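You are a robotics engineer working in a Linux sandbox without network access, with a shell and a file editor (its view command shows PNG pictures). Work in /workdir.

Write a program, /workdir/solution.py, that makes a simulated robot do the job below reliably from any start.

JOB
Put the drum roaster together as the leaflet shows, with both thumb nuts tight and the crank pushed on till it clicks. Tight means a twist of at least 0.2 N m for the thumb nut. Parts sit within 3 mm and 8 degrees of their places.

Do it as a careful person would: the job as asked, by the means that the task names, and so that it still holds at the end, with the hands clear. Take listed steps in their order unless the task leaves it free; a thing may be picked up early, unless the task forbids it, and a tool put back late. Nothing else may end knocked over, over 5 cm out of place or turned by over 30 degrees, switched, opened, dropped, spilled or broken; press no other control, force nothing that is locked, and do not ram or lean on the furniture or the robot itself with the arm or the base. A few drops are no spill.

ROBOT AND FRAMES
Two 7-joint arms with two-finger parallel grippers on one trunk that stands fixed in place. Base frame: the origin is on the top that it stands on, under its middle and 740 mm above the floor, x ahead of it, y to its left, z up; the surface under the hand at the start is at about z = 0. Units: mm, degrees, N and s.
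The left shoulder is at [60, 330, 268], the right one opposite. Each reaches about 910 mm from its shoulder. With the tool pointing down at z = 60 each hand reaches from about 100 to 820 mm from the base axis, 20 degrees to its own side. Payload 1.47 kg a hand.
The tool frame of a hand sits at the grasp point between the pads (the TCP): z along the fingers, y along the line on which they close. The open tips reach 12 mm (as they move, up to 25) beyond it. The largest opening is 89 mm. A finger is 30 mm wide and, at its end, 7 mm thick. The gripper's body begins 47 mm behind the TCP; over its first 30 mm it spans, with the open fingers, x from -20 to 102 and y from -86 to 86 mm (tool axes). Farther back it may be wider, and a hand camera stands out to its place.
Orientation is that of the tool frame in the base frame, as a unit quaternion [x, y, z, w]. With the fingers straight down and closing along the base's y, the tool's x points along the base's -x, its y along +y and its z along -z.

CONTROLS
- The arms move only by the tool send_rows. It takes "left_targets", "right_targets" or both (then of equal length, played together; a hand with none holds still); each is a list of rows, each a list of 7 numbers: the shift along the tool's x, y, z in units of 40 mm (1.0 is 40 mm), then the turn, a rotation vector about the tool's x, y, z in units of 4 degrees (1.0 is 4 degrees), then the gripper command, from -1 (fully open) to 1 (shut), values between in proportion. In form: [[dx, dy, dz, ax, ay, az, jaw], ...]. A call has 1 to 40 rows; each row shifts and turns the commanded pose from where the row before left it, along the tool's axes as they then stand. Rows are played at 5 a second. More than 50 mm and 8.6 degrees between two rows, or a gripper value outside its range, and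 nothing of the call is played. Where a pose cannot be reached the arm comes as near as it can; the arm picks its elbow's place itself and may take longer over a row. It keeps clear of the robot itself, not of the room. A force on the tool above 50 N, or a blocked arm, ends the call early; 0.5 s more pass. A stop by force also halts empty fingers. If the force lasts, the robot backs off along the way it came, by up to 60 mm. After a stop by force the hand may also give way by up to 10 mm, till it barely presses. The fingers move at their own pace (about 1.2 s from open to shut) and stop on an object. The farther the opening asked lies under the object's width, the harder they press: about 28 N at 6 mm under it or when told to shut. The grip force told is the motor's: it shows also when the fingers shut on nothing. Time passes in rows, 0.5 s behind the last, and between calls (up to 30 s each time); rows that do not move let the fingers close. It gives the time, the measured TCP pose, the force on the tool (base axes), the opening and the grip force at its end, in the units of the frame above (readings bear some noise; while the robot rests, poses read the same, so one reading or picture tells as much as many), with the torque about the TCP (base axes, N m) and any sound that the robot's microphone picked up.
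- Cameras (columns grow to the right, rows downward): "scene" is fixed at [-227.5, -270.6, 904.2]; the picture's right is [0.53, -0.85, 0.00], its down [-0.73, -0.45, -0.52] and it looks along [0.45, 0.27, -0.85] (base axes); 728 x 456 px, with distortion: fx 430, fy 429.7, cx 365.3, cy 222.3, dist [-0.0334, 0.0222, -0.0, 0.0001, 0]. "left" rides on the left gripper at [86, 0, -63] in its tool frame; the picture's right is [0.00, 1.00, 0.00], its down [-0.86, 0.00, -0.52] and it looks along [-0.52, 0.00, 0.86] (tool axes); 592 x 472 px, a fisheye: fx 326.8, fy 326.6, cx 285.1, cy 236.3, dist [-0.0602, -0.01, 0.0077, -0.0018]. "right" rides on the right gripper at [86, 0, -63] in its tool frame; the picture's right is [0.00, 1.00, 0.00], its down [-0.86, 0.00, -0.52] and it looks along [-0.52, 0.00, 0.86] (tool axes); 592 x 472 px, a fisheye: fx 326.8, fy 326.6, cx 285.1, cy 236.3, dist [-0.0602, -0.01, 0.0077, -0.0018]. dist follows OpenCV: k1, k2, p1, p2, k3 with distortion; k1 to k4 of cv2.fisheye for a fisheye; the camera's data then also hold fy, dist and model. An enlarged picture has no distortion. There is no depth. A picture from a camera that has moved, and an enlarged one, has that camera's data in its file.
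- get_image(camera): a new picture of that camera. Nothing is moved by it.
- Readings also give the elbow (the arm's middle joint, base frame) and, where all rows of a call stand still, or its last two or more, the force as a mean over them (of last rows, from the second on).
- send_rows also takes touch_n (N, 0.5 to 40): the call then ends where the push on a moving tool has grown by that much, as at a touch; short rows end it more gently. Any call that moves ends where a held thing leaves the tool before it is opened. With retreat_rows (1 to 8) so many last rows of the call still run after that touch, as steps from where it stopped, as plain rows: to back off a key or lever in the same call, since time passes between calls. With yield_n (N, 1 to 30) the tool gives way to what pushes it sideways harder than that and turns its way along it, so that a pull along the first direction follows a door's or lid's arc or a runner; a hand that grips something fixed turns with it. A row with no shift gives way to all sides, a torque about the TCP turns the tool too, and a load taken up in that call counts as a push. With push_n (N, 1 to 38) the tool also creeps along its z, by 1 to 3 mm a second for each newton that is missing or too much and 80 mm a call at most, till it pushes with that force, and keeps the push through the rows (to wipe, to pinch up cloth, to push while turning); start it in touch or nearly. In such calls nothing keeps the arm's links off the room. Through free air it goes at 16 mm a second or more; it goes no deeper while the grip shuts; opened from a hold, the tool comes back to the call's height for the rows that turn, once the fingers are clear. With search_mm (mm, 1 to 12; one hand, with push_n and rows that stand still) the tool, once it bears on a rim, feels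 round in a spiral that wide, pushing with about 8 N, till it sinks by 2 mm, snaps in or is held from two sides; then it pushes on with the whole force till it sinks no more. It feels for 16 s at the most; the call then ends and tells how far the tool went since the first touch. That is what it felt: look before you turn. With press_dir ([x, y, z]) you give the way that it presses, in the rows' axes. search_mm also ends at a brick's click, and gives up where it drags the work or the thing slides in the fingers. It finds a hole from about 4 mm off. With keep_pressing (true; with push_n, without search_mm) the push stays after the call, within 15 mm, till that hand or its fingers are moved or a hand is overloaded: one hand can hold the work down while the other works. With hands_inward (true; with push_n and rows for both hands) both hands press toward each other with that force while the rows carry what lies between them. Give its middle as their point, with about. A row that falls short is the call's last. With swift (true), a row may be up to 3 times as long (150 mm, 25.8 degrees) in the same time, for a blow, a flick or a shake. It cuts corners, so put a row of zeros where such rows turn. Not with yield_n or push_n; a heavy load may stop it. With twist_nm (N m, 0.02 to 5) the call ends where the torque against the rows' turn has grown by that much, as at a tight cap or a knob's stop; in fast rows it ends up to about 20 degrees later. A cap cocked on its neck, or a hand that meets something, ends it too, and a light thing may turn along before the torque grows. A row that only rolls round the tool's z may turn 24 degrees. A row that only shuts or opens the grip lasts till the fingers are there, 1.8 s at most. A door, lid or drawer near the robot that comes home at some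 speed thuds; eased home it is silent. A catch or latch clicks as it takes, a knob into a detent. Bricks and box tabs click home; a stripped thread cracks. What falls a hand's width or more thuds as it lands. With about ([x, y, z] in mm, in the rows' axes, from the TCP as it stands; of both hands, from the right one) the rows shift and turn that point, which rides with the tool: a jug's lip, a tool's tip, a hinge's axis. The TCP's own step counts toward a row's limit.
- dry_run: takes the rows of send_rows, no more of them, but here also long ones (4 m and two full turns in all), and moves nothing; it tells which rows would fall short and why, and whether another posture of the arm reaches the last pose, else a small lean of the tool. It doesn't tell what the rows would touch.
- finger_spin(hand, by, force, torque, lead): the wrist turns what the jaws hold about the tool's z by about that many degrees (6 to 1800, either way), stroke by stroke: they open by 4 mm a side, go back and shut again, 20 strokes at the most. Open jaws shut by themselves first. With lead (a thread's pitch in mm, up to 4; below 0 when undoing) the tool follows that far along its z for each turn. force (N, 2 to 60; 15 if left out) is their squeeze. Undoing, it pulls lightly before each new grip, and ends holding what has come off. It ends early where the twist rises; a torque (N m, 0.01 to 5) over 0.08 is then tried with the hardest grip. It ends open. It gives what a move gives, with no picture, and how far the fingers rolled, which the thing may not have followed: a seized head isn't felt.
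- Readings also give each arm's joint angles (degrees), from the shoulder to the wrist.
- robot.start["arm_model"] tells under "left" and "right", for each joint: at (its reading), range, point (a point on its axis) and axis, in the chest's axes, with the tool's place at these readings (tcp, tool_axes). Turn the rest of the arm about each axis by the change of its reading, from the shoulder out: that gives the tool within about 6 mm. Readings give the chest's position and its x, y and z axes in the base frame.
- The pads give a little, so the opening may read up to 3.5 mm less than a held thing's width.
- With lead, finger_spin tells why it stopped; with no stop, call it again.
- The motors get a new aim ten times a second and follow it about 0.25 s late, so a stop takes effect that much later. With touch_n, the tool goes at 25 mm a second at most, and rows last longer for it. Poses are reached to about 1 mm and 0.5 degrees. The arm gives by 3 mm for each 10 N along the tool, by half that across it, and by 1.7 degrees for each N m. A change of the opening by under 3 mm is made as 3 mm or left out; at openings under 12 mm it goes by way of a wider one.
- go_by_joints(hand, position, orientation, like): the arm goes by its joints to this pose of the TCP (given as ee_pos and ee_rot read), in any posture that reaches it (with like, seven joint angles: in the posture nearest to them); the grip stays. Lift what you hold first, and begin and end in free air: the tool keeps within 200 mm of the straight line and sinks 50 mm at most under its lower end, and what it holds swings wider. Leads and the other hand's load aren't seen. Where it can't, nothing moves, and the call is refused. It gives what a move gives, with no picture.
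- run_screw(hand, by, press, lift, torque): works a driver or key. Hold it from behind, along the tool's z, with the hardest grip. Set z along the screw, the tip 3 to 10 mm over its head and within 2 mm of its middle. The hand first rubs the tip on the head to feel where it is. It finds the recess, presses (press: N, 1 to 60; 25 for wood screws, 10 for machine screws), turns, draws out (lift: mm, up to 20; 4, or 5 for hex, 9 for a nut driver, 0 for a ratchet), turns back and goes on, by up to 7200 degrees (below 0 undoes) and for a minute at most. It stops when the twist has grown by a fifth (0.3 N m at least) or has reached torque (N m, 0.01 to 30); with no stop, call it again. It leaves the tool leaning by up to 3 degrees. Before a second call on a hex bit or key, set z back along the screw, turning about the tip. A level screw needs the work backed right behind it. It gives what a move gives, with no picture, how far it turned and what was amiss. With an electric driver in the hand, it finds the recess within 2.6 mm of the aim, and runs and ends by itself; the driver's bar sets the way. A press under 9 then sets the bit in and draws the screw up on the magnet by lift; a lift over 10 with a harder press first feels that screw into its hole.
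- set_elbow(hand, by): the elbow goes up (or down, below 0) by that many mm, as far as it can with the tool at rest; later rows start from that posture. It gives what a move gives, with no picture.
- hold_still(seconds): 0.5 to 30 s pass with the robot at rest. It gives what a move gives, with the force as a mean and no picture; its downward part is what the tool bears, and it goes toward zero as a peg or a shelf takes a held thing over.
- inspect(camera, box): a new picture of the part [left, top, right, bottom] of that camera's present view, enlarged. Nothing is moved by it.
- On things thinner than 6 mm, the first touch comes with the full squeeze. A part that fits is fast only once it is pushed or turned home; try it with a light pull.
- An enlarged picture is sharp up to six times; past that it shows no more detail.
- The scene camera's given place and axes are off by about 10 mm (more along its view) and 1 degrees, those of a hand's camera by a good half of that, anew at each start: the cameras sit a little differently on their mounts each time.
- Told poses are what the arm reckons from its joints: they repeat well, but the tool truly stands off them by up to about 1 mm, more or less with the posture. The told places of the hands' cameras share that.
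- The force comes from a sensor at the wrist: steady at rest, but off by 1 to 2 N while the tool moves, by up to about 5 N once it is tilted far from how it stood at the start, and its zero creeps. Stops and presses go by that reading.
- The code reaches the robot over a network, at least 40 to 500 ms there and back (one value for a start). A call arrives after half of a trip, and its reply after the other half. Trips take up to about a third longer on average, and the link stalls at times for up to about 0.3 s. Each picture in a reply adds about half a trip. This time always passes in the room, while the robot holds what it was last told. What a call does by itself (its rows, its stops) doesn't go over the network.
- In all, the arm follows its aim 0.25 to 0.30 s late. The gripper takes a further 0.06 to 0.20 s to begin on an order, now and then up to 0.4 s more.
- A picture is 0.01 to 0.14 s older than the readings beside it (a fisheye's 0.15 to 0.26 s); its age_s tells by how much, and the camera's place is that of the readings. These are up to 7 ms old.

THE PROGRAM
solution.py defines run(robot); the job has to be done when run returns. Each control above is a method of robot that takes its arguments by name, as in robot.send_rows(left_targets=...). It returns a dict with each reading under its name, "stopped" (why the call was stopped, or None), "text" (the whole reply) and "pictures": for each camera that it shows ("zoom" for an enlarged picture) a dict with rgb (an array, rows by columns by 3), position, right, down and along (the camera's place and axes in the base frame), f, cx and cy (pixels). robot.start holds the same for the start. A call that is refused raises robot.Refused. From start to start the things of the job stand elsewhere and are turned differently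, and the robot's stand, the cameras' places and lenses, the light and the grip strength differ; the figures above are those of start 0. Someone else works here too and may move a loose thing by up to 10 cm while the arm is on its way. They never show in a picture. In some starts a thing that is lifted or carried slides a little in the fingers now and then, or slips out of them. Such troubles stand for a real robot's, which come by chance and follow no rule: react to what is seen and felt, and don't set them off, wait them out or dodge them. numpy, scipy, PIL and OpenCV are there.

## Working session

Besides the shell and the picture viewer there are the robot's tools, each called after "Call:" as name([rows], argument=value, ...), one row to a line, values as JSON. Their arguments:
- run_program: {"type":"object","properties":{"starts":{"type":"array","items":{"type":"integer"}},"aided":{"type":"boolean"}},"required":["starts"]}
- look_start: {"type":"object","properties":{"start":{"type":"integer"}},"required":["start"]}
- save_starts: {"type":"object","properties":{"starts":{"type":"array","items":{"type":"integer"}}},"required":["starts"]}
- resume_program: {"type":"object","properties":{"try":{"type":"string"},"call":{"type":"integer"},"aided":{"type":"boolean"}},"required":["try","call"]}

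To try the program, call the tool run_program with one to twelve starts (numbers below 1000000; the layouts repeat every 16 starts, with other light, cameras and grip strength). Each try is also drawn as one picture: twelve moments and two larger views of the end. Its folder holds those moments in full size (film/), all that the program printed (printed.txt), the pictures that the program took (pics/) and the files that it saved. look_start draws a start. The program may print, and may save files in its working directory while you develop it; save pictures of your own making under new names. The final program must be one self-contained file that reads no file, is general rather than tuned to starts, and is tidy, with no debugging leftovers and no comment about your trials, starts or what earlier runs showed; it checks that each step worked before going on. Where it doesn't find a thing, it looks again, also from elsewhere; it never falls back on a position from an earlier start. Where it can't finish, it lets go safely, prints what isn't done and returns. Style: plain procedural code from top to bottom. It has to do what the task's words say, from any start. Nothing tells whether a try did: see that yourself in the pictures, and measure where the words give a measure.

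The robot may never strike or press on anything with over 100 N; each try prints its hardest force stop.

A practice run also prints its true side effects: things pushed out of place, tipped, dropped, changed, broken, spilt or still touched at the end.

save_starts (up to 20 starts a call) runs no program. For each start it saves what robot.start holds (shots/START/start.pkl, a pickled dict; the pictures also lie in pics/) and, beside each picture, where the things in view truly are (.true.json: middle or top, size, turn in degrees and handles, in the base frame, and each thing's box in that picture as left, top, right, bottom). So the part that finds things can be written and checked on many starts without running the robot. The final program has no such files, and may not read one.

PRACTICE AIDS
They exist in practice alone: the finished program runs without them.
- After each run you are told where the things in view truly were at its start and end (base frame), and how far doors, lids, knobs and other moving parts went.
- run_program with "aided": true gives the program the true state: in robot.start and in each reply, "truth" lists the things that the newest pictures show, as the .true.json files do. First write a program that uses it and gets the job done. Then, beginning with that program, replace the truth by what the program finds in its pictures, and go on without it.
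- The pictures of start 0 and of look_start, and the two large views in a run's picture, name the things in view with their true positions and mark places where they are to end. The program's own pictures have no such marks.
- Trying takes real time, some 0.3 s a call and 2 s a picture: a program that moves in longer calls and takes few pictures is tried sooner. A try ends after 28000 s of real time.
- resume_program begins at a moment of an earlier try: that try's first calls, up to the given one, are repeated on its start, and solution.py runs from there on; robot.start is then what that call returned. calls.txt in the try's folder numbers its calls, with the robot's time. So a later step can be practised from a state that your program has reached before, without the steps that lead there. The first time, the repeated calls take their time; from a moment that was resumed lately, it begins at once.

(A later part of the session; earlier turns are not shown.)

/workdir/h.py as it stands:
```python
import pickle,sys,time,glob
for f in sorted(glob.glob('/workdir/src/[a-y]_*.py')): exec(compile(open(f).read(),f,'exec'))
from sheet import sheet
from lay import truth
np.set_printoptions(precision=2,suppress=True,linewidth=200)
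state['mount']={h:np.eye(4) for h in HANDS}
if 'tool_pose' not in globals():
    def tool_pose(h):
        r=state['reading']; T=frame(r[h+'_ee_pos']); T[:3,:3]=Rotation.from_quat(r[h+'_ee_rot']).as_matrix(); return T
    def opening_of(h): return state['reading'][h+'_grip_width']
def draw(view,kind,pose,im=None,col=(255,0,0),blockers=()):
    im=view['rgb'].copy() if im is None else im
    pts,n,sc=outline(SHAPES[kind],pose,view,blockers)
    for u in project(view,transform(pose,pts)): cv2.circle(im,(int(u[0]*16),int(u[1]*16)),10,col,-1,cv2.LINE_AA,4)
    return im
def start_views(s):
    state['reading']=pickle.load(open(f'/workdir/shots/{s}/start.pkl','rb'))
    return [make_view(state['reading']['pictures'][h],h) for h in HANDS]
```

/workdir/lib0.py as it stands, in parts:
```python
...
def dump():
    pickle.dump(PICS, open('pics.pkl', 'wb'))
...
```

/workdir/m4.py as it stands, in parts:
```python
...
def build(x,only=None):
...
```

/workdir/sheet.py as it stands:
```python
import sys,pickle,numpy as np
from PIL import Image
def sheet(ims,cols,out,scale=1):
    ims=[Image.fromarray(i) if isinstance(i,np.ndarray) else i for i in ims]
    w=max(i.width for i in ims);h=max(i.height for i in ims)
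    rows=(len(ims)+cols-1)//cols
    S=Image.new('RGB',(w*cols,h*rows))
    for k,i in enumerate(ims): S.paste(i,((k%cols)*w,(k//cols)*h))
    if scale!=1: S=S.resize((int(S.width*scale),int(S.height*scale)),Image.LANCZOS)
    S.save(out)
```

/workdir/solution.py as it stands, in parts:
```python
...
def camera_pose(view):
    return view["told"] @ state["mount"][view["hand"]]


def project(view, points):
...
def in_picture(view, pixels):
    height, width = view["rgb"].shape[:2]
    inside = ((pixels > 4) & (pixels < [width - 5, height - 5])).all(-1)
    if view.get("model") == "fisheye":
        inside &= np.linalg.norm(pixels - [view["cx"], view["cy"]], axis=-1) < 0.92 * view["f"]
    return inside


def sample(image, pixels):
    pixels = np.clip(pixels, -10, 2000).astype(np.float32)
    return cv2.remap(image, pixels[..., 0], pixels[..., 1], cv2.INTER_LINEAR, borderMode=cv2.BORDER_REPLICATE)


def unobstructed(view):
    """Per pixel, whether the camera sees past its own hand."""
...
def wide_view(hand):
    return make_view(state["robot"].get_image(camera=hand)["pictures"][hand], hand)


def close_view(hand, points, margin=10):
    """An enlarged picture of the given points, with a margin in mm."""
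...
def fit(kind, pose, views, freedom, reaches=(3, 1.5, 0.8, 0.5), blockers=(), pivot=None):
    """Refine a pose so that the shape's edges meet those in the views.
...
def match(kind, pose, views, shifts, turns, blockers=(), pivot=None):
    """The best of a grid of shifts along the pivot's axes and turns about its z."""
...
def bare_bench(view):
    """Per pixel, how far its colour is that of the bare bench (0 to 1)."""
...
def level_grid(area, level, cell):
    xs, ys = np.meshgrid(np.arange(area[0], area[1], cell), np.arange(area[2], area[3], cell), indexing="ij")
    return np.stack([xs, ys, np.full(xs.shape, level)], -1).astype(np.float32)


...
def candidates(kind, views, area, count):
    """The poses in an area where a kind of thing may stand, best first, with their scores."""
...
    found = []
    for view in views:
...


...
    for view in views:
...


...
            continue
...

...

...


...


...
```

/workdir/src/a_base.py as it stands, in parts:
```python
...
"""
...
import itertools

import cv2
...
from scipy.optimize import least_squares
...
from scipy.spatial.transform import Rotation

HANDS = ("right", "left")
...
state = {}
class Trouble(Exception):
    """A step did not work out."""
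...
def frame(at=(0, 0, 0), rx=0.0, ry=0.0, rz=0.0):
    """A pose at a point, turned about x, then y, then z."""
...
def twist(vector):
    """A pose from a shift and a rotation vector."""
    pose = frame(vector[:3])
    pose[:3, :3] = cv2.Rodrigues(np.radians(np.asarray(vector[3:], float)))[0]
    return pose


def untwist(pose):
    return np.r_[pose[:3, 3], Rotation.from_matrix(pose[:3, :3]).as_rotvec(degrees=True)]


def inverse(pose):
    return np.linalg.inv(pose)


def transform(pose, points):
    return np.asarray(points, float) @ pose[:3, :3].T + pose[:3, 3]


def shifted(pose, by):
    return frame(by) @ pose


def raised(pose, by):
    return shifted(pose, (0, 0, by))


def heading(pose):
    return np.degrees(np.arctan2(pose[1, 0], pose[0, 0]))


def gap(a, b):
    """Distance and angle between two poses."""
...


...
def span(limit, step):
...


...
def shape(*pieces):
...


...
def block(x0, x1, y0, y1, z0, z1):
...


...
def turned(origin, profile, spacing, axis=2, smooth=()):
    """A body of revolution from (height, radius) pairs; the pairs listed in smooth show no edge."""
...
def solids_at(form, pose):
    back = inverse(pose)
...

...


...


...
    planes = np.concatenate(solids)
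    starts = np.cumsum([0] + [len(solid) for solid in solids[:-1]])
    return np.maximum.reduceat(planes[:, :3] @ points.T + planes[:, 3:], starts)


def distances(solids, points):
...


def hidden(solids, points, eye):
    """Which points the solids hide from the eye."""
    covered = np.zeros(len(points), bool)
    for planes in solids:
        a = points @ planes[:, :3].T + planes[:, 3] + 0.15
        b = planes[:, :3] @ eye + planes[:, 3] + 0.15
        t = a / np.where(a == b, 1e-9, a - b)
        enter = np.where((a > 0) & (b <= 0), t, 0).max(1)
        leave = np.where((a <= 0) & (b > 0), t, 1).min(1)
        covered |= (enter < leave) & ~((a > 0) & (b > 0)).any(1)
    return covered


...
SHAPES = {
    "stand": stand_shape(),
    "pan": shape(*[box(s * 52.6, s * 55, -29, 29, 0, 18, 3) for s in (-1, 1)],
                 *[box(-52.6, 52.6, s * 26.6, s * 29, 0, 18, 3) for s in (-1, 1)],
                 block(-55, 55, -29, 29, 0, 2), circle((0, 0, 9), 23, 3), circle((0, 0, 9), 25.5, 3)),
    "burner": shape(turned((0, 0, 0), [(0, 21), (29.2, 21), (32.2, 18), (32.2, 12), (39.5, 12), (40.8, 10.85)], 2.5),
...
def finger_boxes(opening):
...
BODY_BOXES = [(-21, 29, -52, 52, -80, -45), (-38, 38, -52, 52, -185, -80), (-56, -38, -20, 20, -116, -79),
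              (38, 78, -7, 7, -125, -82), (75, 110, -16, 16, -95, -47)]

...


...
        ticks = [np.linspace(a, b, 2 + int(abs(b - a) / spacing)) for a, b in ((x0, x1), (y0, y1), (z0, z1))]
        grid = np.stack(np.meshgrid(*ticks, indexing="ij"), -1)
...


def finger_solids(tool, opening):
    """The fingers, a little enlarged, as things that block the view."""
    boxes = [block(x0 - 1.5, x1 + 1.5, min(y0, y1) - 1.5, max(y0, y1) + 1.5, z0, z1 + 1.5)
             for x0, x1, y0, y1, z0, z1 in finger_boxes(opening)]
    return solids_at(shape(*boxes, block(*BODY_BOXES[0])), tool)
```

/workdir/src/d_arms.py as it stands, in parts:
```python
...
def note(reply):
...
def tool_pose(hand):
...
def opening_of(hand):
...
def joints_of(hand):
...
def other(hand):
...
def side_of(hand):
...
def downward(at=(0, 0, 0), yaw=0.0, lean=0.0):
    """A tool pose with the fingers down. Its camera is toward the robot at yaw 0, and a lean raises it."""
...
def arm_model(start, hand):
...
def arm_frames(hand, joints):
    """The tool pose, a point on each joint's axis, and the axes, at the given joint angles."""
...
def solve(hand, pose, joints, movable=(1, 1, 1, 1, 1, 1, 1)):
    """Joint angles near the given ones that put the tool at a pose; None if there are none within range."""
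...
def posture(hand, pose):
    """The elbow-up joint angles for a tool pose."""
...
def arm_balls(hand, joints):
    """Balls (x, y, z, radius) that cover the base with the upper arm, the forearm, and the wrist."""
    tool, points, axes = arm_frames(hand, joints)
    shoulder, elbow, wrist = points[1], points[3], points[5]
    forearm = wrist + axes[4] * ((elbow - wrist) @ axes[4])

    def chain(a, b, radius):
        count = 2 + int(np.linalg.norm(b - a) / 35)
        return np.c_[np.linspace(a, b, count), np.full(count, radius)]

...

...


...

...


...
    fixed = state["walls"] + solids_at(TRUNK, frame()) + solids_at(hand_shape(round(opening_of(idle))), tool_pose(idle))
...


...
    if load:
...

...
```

View /workdir/v/a.png

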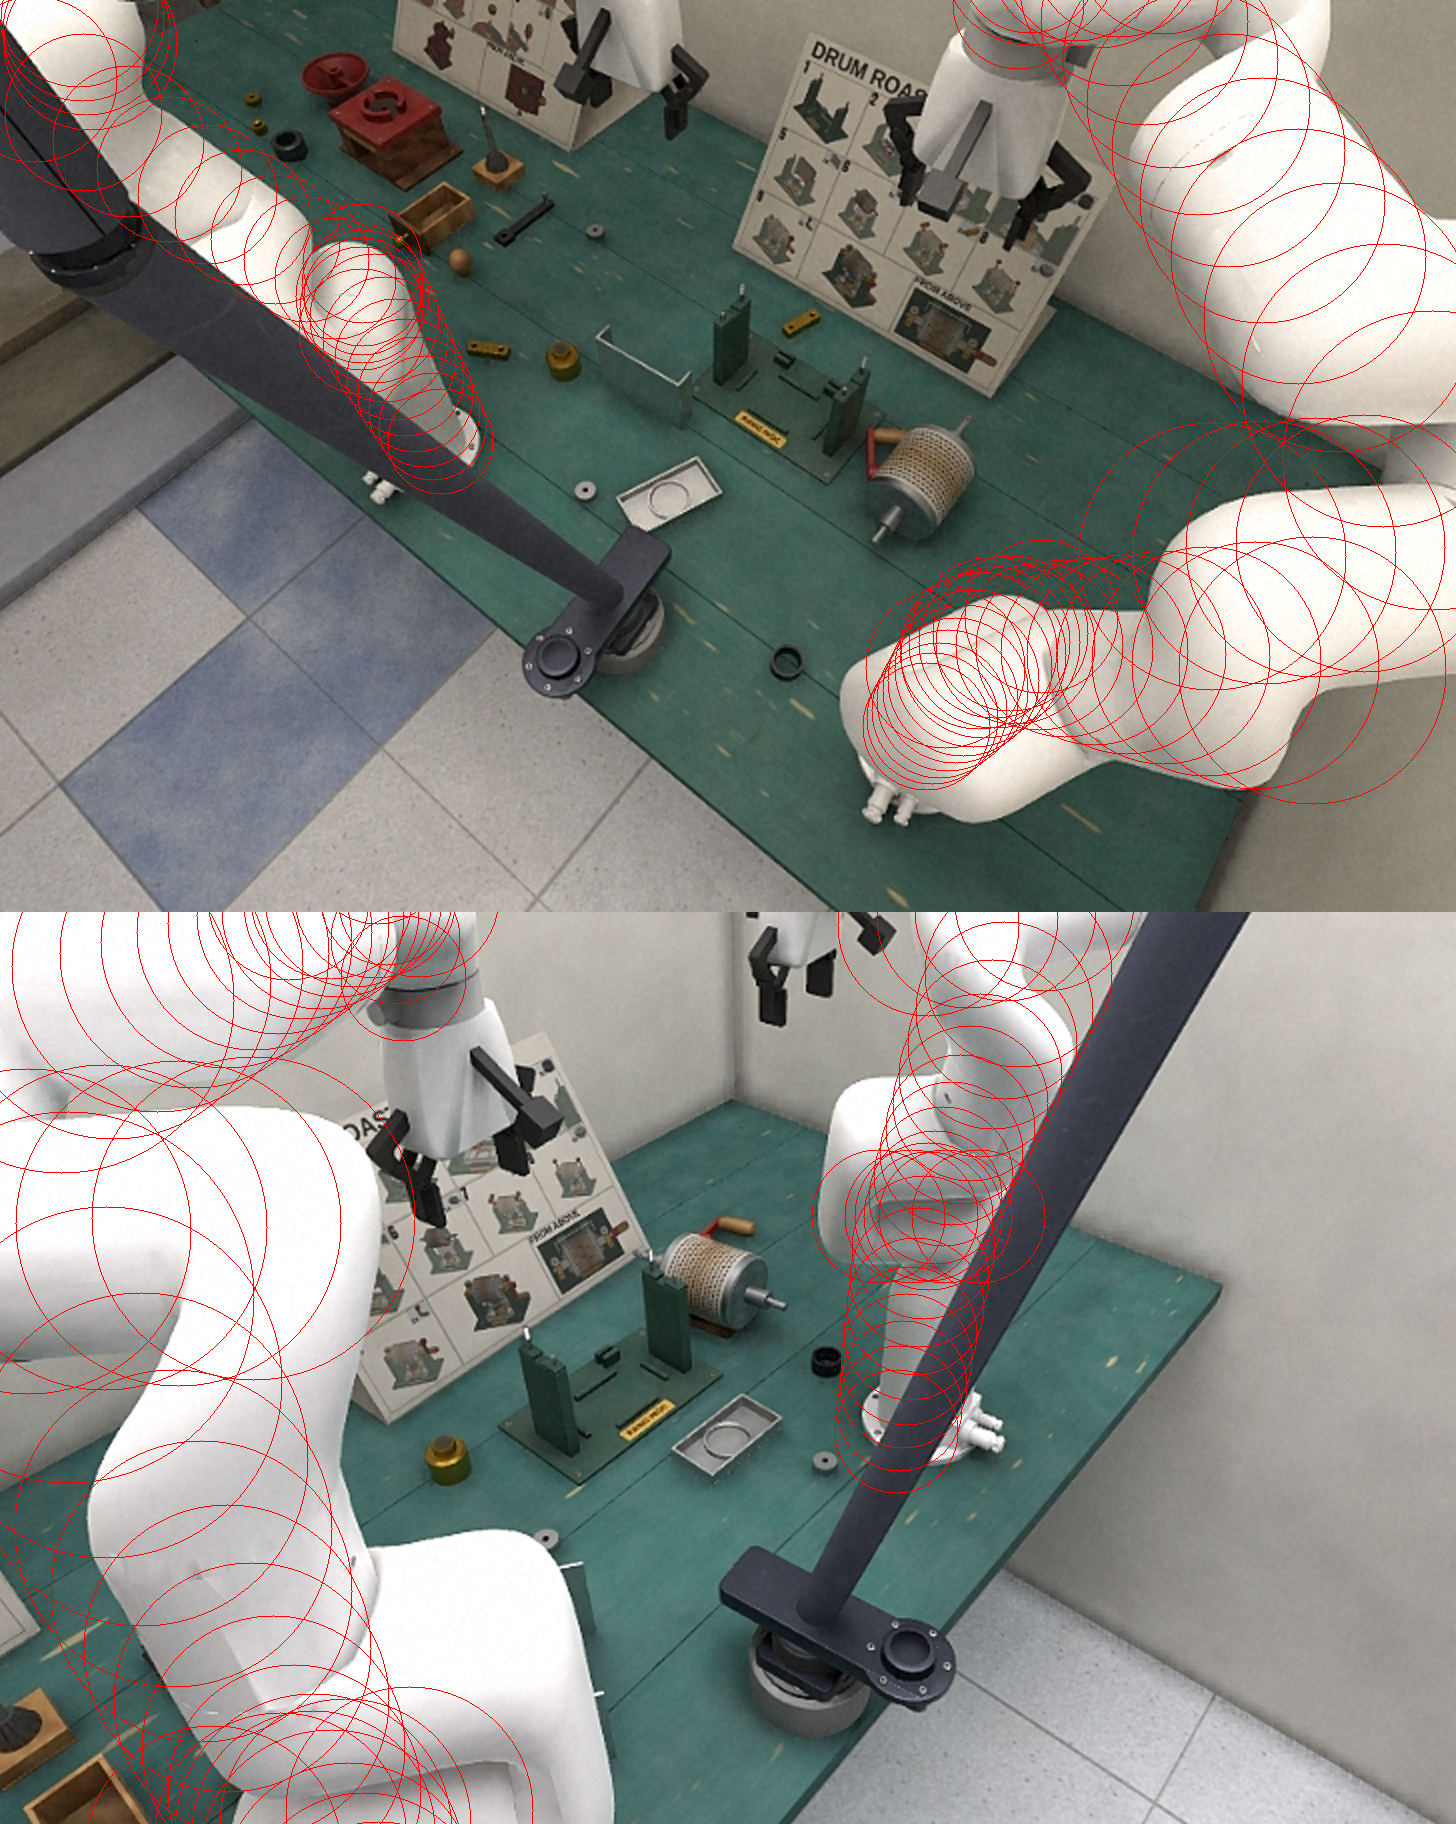

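```bash
cd /workdir; python - <<'E'
p='src/d_arms.py'; s=open(p).read()
i=s.index('    return (np.r_[chain(shoulder * (1, 1, 0)')
s=s[:i]+'''    def wide(centre, axis, radius):
        return chain(centre - 45 * axis, centre + 45 * axis, radius)

    return (np.r_[chain(shoulder * (1, 1, 0), shoulder, 52), chain(shoulder, points[2], 55), wide(shoulder, axes[1], 55),
                  wide(0.7 * shoulder + 0.3 * points[2], axes[1], 55)],
            np.r_[wide(elbow, axes[3], 58), wide(0.7 * forearm + 0.3 * wrist, axes[3], 45), chain(forearm, wrist, 50)],
            np.r_[wide(wrist, axes[5], 45), chain(*transform(tool, [(0, 0, -170), (0, 0, -280)]), 45)])


# ---------------------------------------------------------------- keeping clear

def per_solid(solids, points):
    planes = np.concatenate(solids)
    starts = np.cumsum([0] + [len(solid) for solid in solids[:-1]])
    return np.maximum.reduceat(planes[:, :3] @ points.T + planes[:, 3:], starts)


def ball_gap(a, b):
    return (cdist(a[:, :3], b[:, :3]) - a[:, 3:] - b[:, 3]).min()


def surroundings(hand, without=None):
    """What a hand has to keep clear of: solids, points on their edges, and the other arm."""
    things = [thing for thing in state["things"] if thing is not without]
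    idle = other(hand)
    fixed = state["walls"] + solids_at(TRUNK, frame()) + solids_at(hand_shape(opening_of(idle)), tool_pose(idle))
    fixed += [solid for thing in things if thing["kind"] == "leaflet" for solid in solids_of(thing)]
    loose = [thing for thing in things if thing["kind"] != "leaflet"]
    return {"solids": [solid - (0, 0, 0, 8) for solid in fixed] + [s for thing in loose for s in solids_of(thing)],
            "points": np.concatenate([state["clutter"]] + [points_of(thing) for thing in loose]),
            "balls": np.concatenate(arm_balls(idle, joints_of(idle)))}


def hand_clearance(tool, opening, scene, load=None):
    """The least distance of the hand, and of the (kind, grip) that it holds, from the solids around."""
    form = hand_shape(round(opening))
    points, solids = transform(tool, form["skin"]), solids_at(form, tool)
    least = points[form["skin"][:, 2] < -30, 2].min() - 5
    if load:
        points = np.r_[points, transform(tool @ load[1], SHAPES[load[0]]["edges"][:, :3])]
        solids = solids + solids_at(SHAPES[load[0]], tool @ load[1])
    centre = transform(tool, (0, 0, -40))
    reach = np.linalg.norm(points - centre, axis=1).max() + 30
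    near = [s for s, d in zip(scene["solids"], per_solid(scene["solids"], centre[None])[:, 0]) if d < reach]
    corners = scene["points"][np.linalg.norm(scene["points"] - centre, axis=1) < reach]
    return min(least, distances(near, points).min(), distances(solids, corners).min(initial=1e3))


def arm_clearance(hand, joints, opening, scene):
    """The least distance of the arm from its surroundings, and of the hand from both arms."""
    upper, fore, wrist = arm_balls(hand, joints)
    balls = np.r_[upper[upper[:, 2] > 200], fore, wrist]
    skin = transform(arm_frames(hand, joints)[0], hand_shape(round(opening))["skin"][::3])
    skin = np.c_[skin, np.zeros(len(skin))]
    return min((distances(scene["solids"], balls[:, :3]) - balls[:, 3]).min(),
               ball_gap(np.r_[balls, skin], scene["balls"]) - 8, ball_gap(np.r_[wrist, skin], upper) - 8)


def clearance(hand, joints, opening, scene, load=None):
    return min(hand_clearance(arm_frames(hand, joints)[0], opening, scene, load),
               arm_clearance(hand, joints, opening, scene))


def line_clearance(hand, poses, opening, scene, load=None):
    """The clearance along poses that the hand passes from the elbow-up posture at the first; -99 if out of reach."""
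    joints, least = posture(hand, poses[0]), 1e3
    for pose in poses:
        joints = None if joints is None else solve(hand, pose, joints)
        if joints is None or least < -2:
            return -99.0
        least = min(least, clearance(hand, joints, opening, scene, load))
    return least


# ---------------------------------------------------------------- moving

def send(hand, rows, **options):
    for first in range(0, len(rows), 40):
        reply = note(state["robot"].send_rows(**{f"{hand}_targets": rows[first:first + 40]}, **options))
        if reply["stopped"]:
            break
    return reply["stopped"]


def still_rows(hand, count):
    return [[0.0] * 6 + [state["jaw"][hand]]] * count


def rows_to(hand, goal, step):
    start = tool_pose(hand)
    turn, shift = untwist(inverse(start) @ goal)[3:], goal[:3, 3] - start[:3, 3]
    count = int(np.ceil(max(1, np.linalg.norm(shift) / step, np.linalg.norm(turn) / min(7, step / 2))))
    axes = [(start @ twist(np.r_[0, 0, 0, turn * i / count]))[:3, :3] for i in range(count)]
    return [np.r_[shift @ a / 40 / count, turn / 4 / count, state["jaw"][hand]].tolist() for a in axes]


def glide(hand, goal, step=25):
    """Move in a straight line through free air."""
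    stopped = send(hand, rows_to(hand, goal, step) + still_rows(hand, 2))
    if stopped:
        raise Trouble(f"the {hand} hand was stopped: {stopped}")


def settle(hand, goal, step=25):
    """Move to a pose and correct what is left of the error."""
    for _ in range(3):
        glide(hand, goal, step)
        distance, angle = gap(tool_pose(hand), goal)
        if distance < 0.35 and angle < 0.3:
            break


def feel(hand, goal, force, step=4):
    """Move in a straight line until the hand touches something. Tells whether it did."""
    return bool(send(hand, rows_to(hand, goal, step) + still_rows(hand, 1), touch_n=force))


def set_opening(hand, width):
    state["jaw"][hand] = float(np.clip(1 - width / 44.5, -1, 1))
    send(hand, still_rows(hand, 3))


def joint_path(start, end):
    return np.linspace(start, end, 2 + int(abs((end - start) * (2, 2, 1, 2, 1, 1, 0.6)).max() / 6))


def overhead(hand, pose):
    """A pose above the given one and well away from the arm's own base."""
    outward = (pose[:3, 3] - state["arms"][hand]["shoulder"]) * (1, 1, 0)
    radius = np.linalg.norm(outward)
    return shifted(pose, outward * (np.clip(radius, 260, 600) / radius - 1) + (0, 0, max(0, 270 - pose[2, 3])))


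def route(hand, goal, load=None, without=None):
    """Postures by which the hand gets to a pose with room to spare; None if there are none."""
    scene, opening, here = surroundings(hand, without), opening_of(hand), joints_of(hand)
    there = posture(hand, goal)
    if there is None:
        return None
    rise, fall = (solve(hand, overhead(hand, pose), q) for pose, q in ((tool_pose(hand), here), (goal, there)))
    middle = posture(hand, downward((330, side_of(hand) * 230, 340), 180))
    needed = min(25, *[clearance(hand, q, opening, scene, load) - 2 for q in (here, there)])
    for stops in ([], [rise], [fall], [rise, fall], [rise, middle, fall], [middle, fall], [rise, middle], [middle]):
        stops = [here] + stops + [there]
        if all(q is not None for q in stops) and all(
                clearance(hand, q, opening, scene, load) >= needed
                for a, b in zip(stops, stops[1:]) for q in joint_path(a, b)[1:]):
            return [q for a, b in zip(stops, stops[1:]) for q in np.linspace(a, b, 2 + int(abs(b - a)[0] / 75))[1:]]
    return None


def travel(hand, goal, load=None, without=None):
    stops = route(hand, goal, load, without)
    if stops is None:
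        raise Trouble(f"no free way for the {hand} hand")
    for joints in stops:
        pose = goal if joints is stops[-1] else arm_frames(hand, joints)[0]
        try:
            reply = note(state["robot"].go_by_joints(
                hand=hand, position=pose[:3, 3].tolist(), like=joints.tolist(),
                orientation=Rotation.from_matrix(pose[:3, :3]).as_quat().tolist()))
        except state["robot"].Refused as refusal:
            raise Trouble(f"the {hand} arm refused a move: {refusal}")
        if reply["stopped"]:
            raise Trouble(f"the {hand} hand was stopped: {reply['stopped']}")
    send(hand, still_rows(hand, 2))


def park(hand):
    """Put an arm out of the other's way, as far to its own side as there is room."""
    for bearing in side_of(hand) * np.array([45, 30, 15, 0, -10]):
        pose = frame(state["arms"][hand]["shoulder"], rz=bearing) @ downward((340, 0, 130), 180 + side_of(hand) * 40)
        if gap(tool_pose(hand), pose)[0] < 20:
            return
        joints = posture(hand, pose)
        if clearance(hand, joints, 89, surroundings(hand)) > 35 and route(hand, pose):
            return travel(hand, pose)


def look_at(hand, point, distance, yaws, leans):
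    """Point a hand's camera at a place from the first free direction of those given. Tells whether it could."""
    scene, lens = surroundings(hand), state["lens"][hand]
    focus = transform(inverse(lens["tool"]) @ lens["told"], (0, 0, distance))
    for yaw, lean in itertools.product(yaws, leans):
        pose = downward(point, yaw, lean) @ frame(-focus)
        if line_clearance(hand, [pose], opening_of(hand), scene) > 25 and route(hand, pose):
            travel(hand, pose)
            return True
    return False
'''
open(p,'w').write(s)

p='src/a_base.py'; s=open(p).read()
s=s.replace("import itertools\n","import functools\nimport itertools\n").replace("from scipy.spatial.transform","from scipy.spatial.distance import cdist\nfrom scipy.spatial.transform")
i=s.index('def distances(solids'); j=s.index('def hidden(')
s=s[:i]+'''def solids_of(thing):
    return solids_at(SHAPES[thing["kind"]], thing["pose"])


def points_of(thing):
    return transform(thing["pose"], SHAPES[thing["kind"]]["edges"][:, :3])


def per_solid(solids, points):
    """The distance (a safe lower bound) of each point from each solid."""
    planes = np.concatenate(solids)
    starts = np.cumsum([0] + [len(solid) for solid in solids[:-1]])
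    return np.maximum.reduceat(planes[:, :3] @ points.T + planes[:, 3:], starts)


def distances(solids, points):
    return per_solid(solids, points).min(0) if solids else np.full(len(points), 1e3)


'''+s[j:]
i=s.index('def hand_points(opening)'); j=s.index('def finger_solids(')
s=s[:i]+'''TRUNK = shape(turned((0, 0, 0), [(0, 48), (45, 48), (45, 38), (90, 38), (90, 22), (650, 22), (650, 40), (900, 40)], 50),
              block(-125, 80, -27, 27, 85, 112),
              *[turned((60, y, 0), [(0, 65), (12, 65)], 50) for y in (-330, 330)],
              *[block(-60, 20, y - 35, y + 35, 0, 60) for y in (-330, 330)])


@functools.cache
def hand_shape(opening):
    """The hand's solids, and points all over its surface, in the tool frame."""
    boxes, skin = finger_boxes(opening) + BODY_BOXES, []
    for x0, x1, y0, y1, z0, z1 in boxes:
        spacing = 10 if z1 > -40 else 20
        ticks = [np.linspace(a, b, 2 + int(abs(b - a) / spacing)) for a, b in ((x0, x1), (y0, y1), (z0, z1))]
        grid = np.stack(np.meshgrid(*ticks, indexing="ij"), -1)
        outer = np.ones(grid.shape[:3], bool)
        outer[1:-1, 1:-1, 1:-1] = False
        skin.append(grid[outer])
    return shape(*[block(*limits) for limits in boxes]) | {"skin": np.concatenate(skin)}


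'''+s[j:]
open(p,'w').write(s)
p='src/d_arms.py'; s=open(p).read()
i=s.index('def per_solid(solids'); j=s.index('def ball_gap(')
s=s[:i]+s[j:]
s=s.replace("hand_shape(opening_of(idle))","hand_shape(round(opening_of(idle)))")
open(p,'w').write(s)
E
cat > src/e_survey.py <<'E'
# ---------------------------------------------------------------- getting to know the bench

def stand_in(views):
    """The stand's rough pose in the wide view that shows it best, or None."""
    found = []
    for view in views:
        for pose, _ in candidates("stand", [view], (150, 560, -400, 400), 3):
            pose = match("stand", pose, [view], (span(4, 2), span(4, 2), span(12, 4)), span(2, 2))
            found.append(fit("stand", pose, [view], (4, 4, 6, 1, 1, 2), reaches=(4, 2, 1.2)))
    pose, support = max(found, key=lambda item: item[1])
    print("stand", [round(s, 2) for _, s in found])
    return frame((*pose[:2, 3], 0), rz=heading(pose)) if support > 0.2 else None


def find_room(views):
    """Note the leaflet, and put walls where the bare bench ends behind and to the right of the stand."""
    stand = state["stand"]["pose"]
    state["things"] = [thing for thing in state["things"] if thing["kind"] != "leaflet"]
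    x, y = stand[:2, 3]
    pose, score = candidates("leaflet", views, (x + 60, x + 320, y - 250, y + 250), 1)[0]
    if score > 0.6:
        state["things"].append({"kind": "leaflet", "pose": pose})
    local = level_grid((0, 900, -300, 700), 0, 5)
    bare = np.zeros(local.shape[:2], np.float32)
    for view in views:
        pixels = project(view, transform(stand, local))
        bare = np.maximum(bare, sample(bare_bench(view) * unobstructed(view), pixels) * in_picture(view, pixels))
    bare = cv2.morphologyEx(np.uint8(bare > 0.7), cv2.MORPH_OPEN, np.ones((7, 7))) > 0
    right, back = local[bare.sum(1) > 12, 0, 0].max(initial=300), local[0, bare.sum(0) > 12, 1].max(initial=200)
    state["walls"] = [np.array([plane]) @ inverse(stand) for plane in ((-1, 0, 0, right - 10), (0, -1, 0, back - 10))]
    print("walls", right, back, "leaflet", pose[:2, 3], heading(pose), score)


def calibrate(hand):
    """Find how a hand's camera truly sits, by looking at the stand from all sides."""
    stand, sightings = state["stand"], []
    for yaw, lean in ((90, 0), (0, 10), (270, 25), (180, 10), (120, 30), (40, -5), (220, 0)):
        yaws = heading(stand["pose"]) + yaw + np.array([0, 20, -20])
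        if len(sightings) == 5 or not look_at(hand, raised(stand["pose"], 55)[:3, 3], 320, yaws, (lean, 20)):
            continue
        state["views"].append(wide_view(hand))
        view = close_view(hand, points_of(stand), 20)
        pose = match("stand", stand["pose"], [view], (span(20, 2.5), span(20, 2.5), span(15, 5)), span(2, 2))
        pose, support = fit("stand", pose, [view], (4, 4, 6, 1, 1, 2), reaches=(5, 3, 1.5, 0.8, 0.6))
        print(hand, "cal", yaw, untwist(pose).round(2), round(support, 2))
        if support > 0.25:
            sightings.append((view, inverse(camera_pose(view)) @ pose))
    if len(sightings) < 3:
        raise Trouble(f"the {hand} camera could not be calibrated")

    def errors(values):
        back = inverse(frame((*values[6:8], 0), rz=values[8]) @ frame((0, 0, 50)))
        misfits = [untwist(back @ view["told"] @ twist(values[:6]) @ seen @ frame((0, 0, 50))) for view, seen in sightings]
        return np.r_[(misfits * np.array([1, 1, 1, 4, 4, 4])).ravel() / 0.5, values[:6] / (6, 6, 10, 0.7, 0.7, 0.7)]

    result = least_squares(errors, np.r_[np.zeros(6), stand["pose"][:2, 3], heading(stand["pose"])], loss="soft_l1")
    print(hand, "mount", result.x.round(2), "\n", (result.fun[:-6].reshape(-1, 6) * 0.5).round(2))
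    state["mount"][hand] = twist(result.x[:6])
    stand["pose"] = frame((*result.x[6:8], 0), rz=result.x[8])


def sweep(hand):
    """Wide views of a hand's half of the bench, back to the robot's feet."""
    for x, y, yaw in ((150, 90, 180), (130, 200, 135), (230, 400, 180)):
        side = side_of(hand)
        if look_at(hand, (x, side * y, 0), 400, -side * yaw + np.array([0, 30, -30, 60, -60]), (15, 0, 30)):
            state["views"].append(wide_view(hand))


def begin(robot):
    note(robot.start)
    state.update(robot=robot, things=[], walls=[], clutter=np.zeros((0, 3)), jaw=dict.fromkeys(HANDS, -1.0),
                 mount=dict.fromkeys(HANDS, frame()), arms={hand: arm_model(robot.start, hand) for hand in HANDS},
                 lens={hand: make_view(robot.start["pictures"][hand], hand) for hand in HANDS})
    state["views"] = list(state["lens"].values())
    pose = stand_in(state["views"])
    state["stand"] = {"kind": "stand", "pose": pose}
    state["things"].append(state["stand"])
    find_room(state["views"])
    for hand in HANDS:
        park(other(hand))
        calibrate(hand)
        sweep(hand)
    find_room(state["views"])
E
cat > dev_wrap.py <<'E'


# ---- dev only
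import pickle, time, traceback, builtins
np.set_printoptions(precision=2, suppress=True, linewidth=200)
LOG = open("log.txt", "w")
VIEWS = []
def print(*a, **k):
    builtins.print("[%d %.0f]" % (CALLS[0], state.get("reading", {}).get("time", 0)), *a, **k, file=LOG, flush=True)
CALLS = [0]
class Spy:
    def __init__(self, robot):
        self.r, self.start, self.Refused = robot, robot.start, robot.Refused
    def __getattr__(self, name):
        def call(**k):
            try:
                r = getattr(self.r, name)(**k)
            except self.Refused as e:
                print("  !", name, "refused", e); raise
            CALLS[0] += 1
            h = k.get("hand") or ("left" if "left_targets" in k else "right")
            if name not in ("get_image", "inspect", "dry_run"):
                extra = r["text"].split("\n")[0][:300] if name == "finger_spin" or "search_mm" in k else ""
                print("   .", name[:4], h[0], len(k.get(h + "_targets", [])), {a: b for a, b in k.items() if a not in (h + "_targets", "hand", "position", "orientation", "like")} or "",
                      r[h + "_ee_pos"], "F", r[h + "_wrist_force"], "T", r[h + "_torque"], "w", r[h + "_grip_width"], np.round(r[h + "_joint angles"]).astype(int) if name[0] == "g" else "",
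                      np.round(k["like"]).astype(int) if "like" in k else "", r["stopped"] or "", r.get("sound") or "", extra)
            return r
        return call
_make_view = make_view
def make_view(picture, hand):
    v = _make_view(picture, hand)
    VIEWS.append(dict(v, call=CALLS[0], truth=state["reading"].get("truth")))
    return v
_run = run
def run(robot):
    try:
        _run(Spy(robot))
    except Exception:
        traceback.print_exc(); print(traceback.format_exc())
    for v in VIEWS:
        v["rgb"] = cv2.imencode(".png", v["rgb"])[1]
    keep = {k: v for k, v in state.items() if k in ("things", "mount", "walls", "arms", "stand", "clutter")}
    pickle.dump(dict(views=VIEWS, state=keep, reading={k: v for k, v in state["reading"].items() if k != "pictures"}), open("pics.pkl", "wb"))
E
cat > build.sh <<'E'
#!/bin/bash
# build.sh [extra file] ; FINAL=1 leaves out the dev wrapper
cd /workdir
python - "$@" <<'P'
import glob,sys,os
parts=[open(f).read().strip('\n') for f in sorted(glob.glob('src/[a-y]_*.py'))]+[open(f).read().strip('\n') for f in sys.argv[1:]]
s='\n\n\n'.join(parts)+'\n'
if not os.environ.get('FINAL'): s+=open('dev_wrap.py').read()
open('solution.py','w').write(s); compile(s,'solution.py','exec'); print(len(s.split('\n')),'lines')
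P
E
chmod +x build.sh
cat > x1.py <<'E'
def run(robot):
    begin(robot)
    h='left'
    g=downward((330,200,250),90)
    travel(h,g)
    for d in ((0,0,-60),(5,0,0),(-1,0,0),(0,1,0),(0,0.5,0),(0,0,30),(0,0,-1)):
        g=shifted(g,d); print('goal',g[:3,3])
        send(h,rows_to(h,g,25)); send(h,still_rows(h,1)); send(h,still_rows(h,2)); send(h,still_rows(h,5))
    print(state['reading']['text'])
    r=robot.get_image(camera=h); print(r['text'], r.keys())
    set_opening(h,30); print(state['reading']['text']); set_opening(h,30); set_opening(h,89)
E
./build.sh x1.py
cat > t5.py <<'E'
exec(open('h.py').read())
class R: pass
for s in range(16):
    t0=time.time()
    r=R(); r.start=pickle.load(open(f'shots/{s}/start.pkl','rb'))
    park=calibrate=sweep=lambda h:0
    begin(r); print(s,untwist(state['stand']['pose']),time.time()-t0)
E
python t5.py 2>&1 | cut -c1-200
```

```text
982 lines
stand [0.6, 0.13, 0.14, 0.59, 0.14, 0.26]
walls 640.0 390.0 leaflet [533.18 -14.29] -96.00000000000001 0.9152324795722961
walls 640.0 390.0 leaflet [533.18 -14.29] -96.00000000000001 0.9152324795722961
0 [355.18  -2.29   0.    -0.    -0.   -96.15] 5.922266244888306
stand [0.61, 0.15, 0.24, 0.62, 0.17, 0.11]
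walls 635.0 390.0 leaflet [ 475.23 -119.39] -94.0 0.8429118394851685
walls 635.0 390.0 leaflet [ 475.23 -119.39] -94.0 0.8429118394851685
1 [ 351.23 -177.39    0.     -0.     -0.    -95.47] 5.675711631774902
stand [0.63, 0.22, 0.2, 0.6, 0.16, 0.17]
walls 645.0 405.0 leaflet [488.71  -6.1 ] -86.0 0.9299190044403076
walls 645.0 405.0 leaflet [488.71  -6.1 ] -86.0 0.9299190044403076
2 [ 356.71 -100.1     0.      0.      0.    -85.98] 5.628671646118164
stand [0.64, 0.2, 0.16, 0.61, 0.22, 0.21]
walls 635.0 395.0 leaflet [497.95 -89.75] -96.00000000000001 0.8964802026748657
walls 635.0 395.0 leaflet [497.95 -89.75] -96.00000000000001 0.8964802026748657
3 [321.95 -65.75   0.    -0.    -0.   -94.4 ] 4.568145036697388
stand [0.57, 0.18, 0.16, 0.52, 0.1, 0.1]
walls 630.0 380.0 leaflet [ 480.46 -116.48] -100.0 0.9433490037918091
walls 630.0 380.0 leaflet [ 480.46 -116.48] -100.0 0.9433490037918091
4 [ 316.46 -126.48    0.     -0.     -0.    -96.87] 5.551331996917725
stand [0.64, 0.15, 0.11, 0.61, 0.12, 0.2]
walls 625.0 370.0 leaflet [478.58 -81.43] -91.0 0.8506450057029724
walls 625.0 370.0 leaflet [478.58 -81.43] -91.0 0.8506450057029724
5 [332.58 -13.43   0.     0.     0.   -89.95] 5.6104607582092285
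stand [0.57, 0.08, 0.31, 0.62, 0.17, 0.21]
walls 650.0 400.0 leaflet [545.87 -53.67] -87.0 0.9007292985916138
walls 650.0 400.0 leaflet [545.87 -53.67] -87.0 0.9007292985916138
6 [365.87 -69.67   0.     0.     0.   -86.76] 4.735599994659424
stand [0.6, 0.16, 0.21, 0.52, 0.21, 0.19]
walls 640.0 410.0 leaflet [ 523.79 -222.04] -94.0 0.9394139051437378
walls 640.0 410.0 leaflet [ 523.79 -222.04] -94.0 0.9394139051437378
7 [ 349.79 -178.04    0.     -0.     -0.    -96.92] 4.148564577102661
stand [0.58, 0.16, 0.15, 0.6, 0.12, 0.18]
walls 665.0 405.0 leaflet [506.02 -54.55] -94.0 0.9181021451950073
walls 665.0 405.0 leaflet [506.02 -54.55] -94.0 0.9181021451950073
8 [326.02  13.45   0.    -0.    -0.   -93.61] 4.90674352645874
stand [0.57, 0.12, 0.22, 0.59, 0.1, 0.2]
walls 650.0 385.0 leaflet [515.88 -92.01] -96.00000000000001 0.8390834331512451
walls 650.0 385.0 leaflet [515.88 -92.01] -96.00000000000001 0.8390834331512451
9 [335.88 -76.01   0.    -0.    -0.   -95.26] 5.3182947635650635
stand [0.56, 0.17, 0.13, 0.57, 0.1, 0.18]
walls 650.0 405.0 leaflet [ 458.06 -135.03] -107.0 0.880171000957489
walls 650.0 405.0 leaflet [ 458.06 -135.03] -107.0 0.880171000957489
10 [336.06 -33.03   0.    -0.    -0.   -91.29] 4.261978626251221
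stand [0.59, 0.07, 0.19, 0.59, 0.11, 0.11]
walls 635.0 385.0 leaflet [539.58 -33.03] -85.0 0.9409281015396118
walls 635.0 385.0 leaflet [539.58 -33.03] -85.0 0.9409281015396118
11 [371.58 -89.03   0.     0.     0.   -83.8 ] 4.328639030456543
stand [0.6, 0.19, 0.15, 0.56, 0.2, 0.13]
walls 630.0 385.0 leaflet [553.1  -59.16] -90.0 0.8506588339805603
walls 630.0 385.0 leaflet [553.1  -59.16] -90.0 0.8506588339805603
12 [379.1  -55.16   0.    -0.    -0.   -90.68] 4.231075286865234
stand [0.66, 0.22, 0.13, 0.59, 0.17, 0.35]
walls 660.0 405.0 leaflet [515.02  10.04] -91.0 0.916440486907959
walls 660.0 405.0 leaflet [515.02  10.04] -91.0 0.916440486907959
13 [343.02  18.04   0.    -0.    -0.   -94.67] 4.249617576599121
stand [0.59, 0.19, 0.16, 0.6, 0.07, 0.21]
walls 635.0 390.0 leaflet [499.38 122.49] -85.0 0.934765100479126
walls 635.0 390.0 leaflet [499.38 122.49] -85.0 0.934765100479126
14 [321.38 132.49   0.     0.     0.   -86.48] 4.246319055557251
stand [0.62, 0.14, 0.11, 0.62, 0.11, 0.13]
walls 655.0 400.0 leaflet [512.47  42.49] -85.0 0.8350279331207275
walls 655.0 400.0 leaflet [512.47  42.49] -85.0 0.8350279331207275
15 [318.47  40.49   0.     0.     0.   -85.12] 4.323939085006714
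```

Call:
run_program(starts=[0], aided=true)

```text
start 0: the program ran to its end; ended at 147 s after 98 calls; force stops 0; side effects: none; picture: runs/006_start0/film.png
truly, at the start (base frame, mm): chaff pan middle [160.0, 42.0, 9.0], turned 153.0 degrees; spirit burner middle [248.0, 265.0, 21.0], turned 89.0 degrees; flame ring middle [62.0, -173.0, 9.0], turned 135.0 degrees; wind screen middle [265.0, 147.0, 48.0], turned 87.0 degrees; roasting drum middle [322.0, -201.0, 52.0], turned -96.0 degrees; bearing cap middle [476.0, 43.0, 7.0], turned 68.0 degrees; bearing cap middle [214.0, 364.0, 7.0], turned 22.0 degrees; thumb nut middle [461.0, 375.0, 7.0], turned -46.0 degrees; thumb nut middle [113.0, 129.0, 7.0], turned 17.0 degrees; roaster crank middle [352.0, -153.0, 11.0], turned 27.0 degrees; drum rest middle [313.0, -200.0, 6.0], turned -96.0 degrees; mill crank middle [427.0, 476.0, 15.0], turned -6.0 degrees; wooden crank grip middle [306.0, 489.0, 19.0], turned -96.0 degrees; leaflet middle [620.0, -22.0, 133.0], turned -96.0 degrees; burr spindle middle [486.0, 576.0, 67.0], turned -96.0 degrees
truly, at the end (base frame, mm): chaff pan middle [160.0, 42.0, 9.0], turned 153.0 degrees; spirit burner middle [248.0, 265.0, 21.0], turned 89.0 degrees; flame ring middle [62.0, -173.0, 9.0], turned 135.0 degrees; wind screen middle [265.0, 147.0, 48.0], turned 87.0 degrees; roasting drum middle [322.0, -201.0, 52.0], turned -96.0 degrees; bearing cap middle [476.0, 43.0, 7.0], turned 68.0 degrees; bearing cap middle [214.0, 364.0, 7.0], turned 22.0 degrees; thumb nut middle [461.0, 375.0, 7.0], turned -46.0 degrees; thumb nut middle [113.0, 129.0, 7.0], turned 17.0 degrees; roaster crank middle [352.0, -153.0, 11.0], turned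 27.0 degrees; wooden crank grip middle [306.0, 489.0, 19.0], turned -96.0 degrees; mill crank middle [427.0, 476.0, 15.0], turned -6.0 degrees; leaflet middle [620.0, -22.0, 133.0], turned -96.0 degrees; grounds drawer middle [341.0, 581.0, 22.0], turned -96.0 degrees; burr spindle middle [486.0, 576.0, 67.0], turned -96.0 degrees
```

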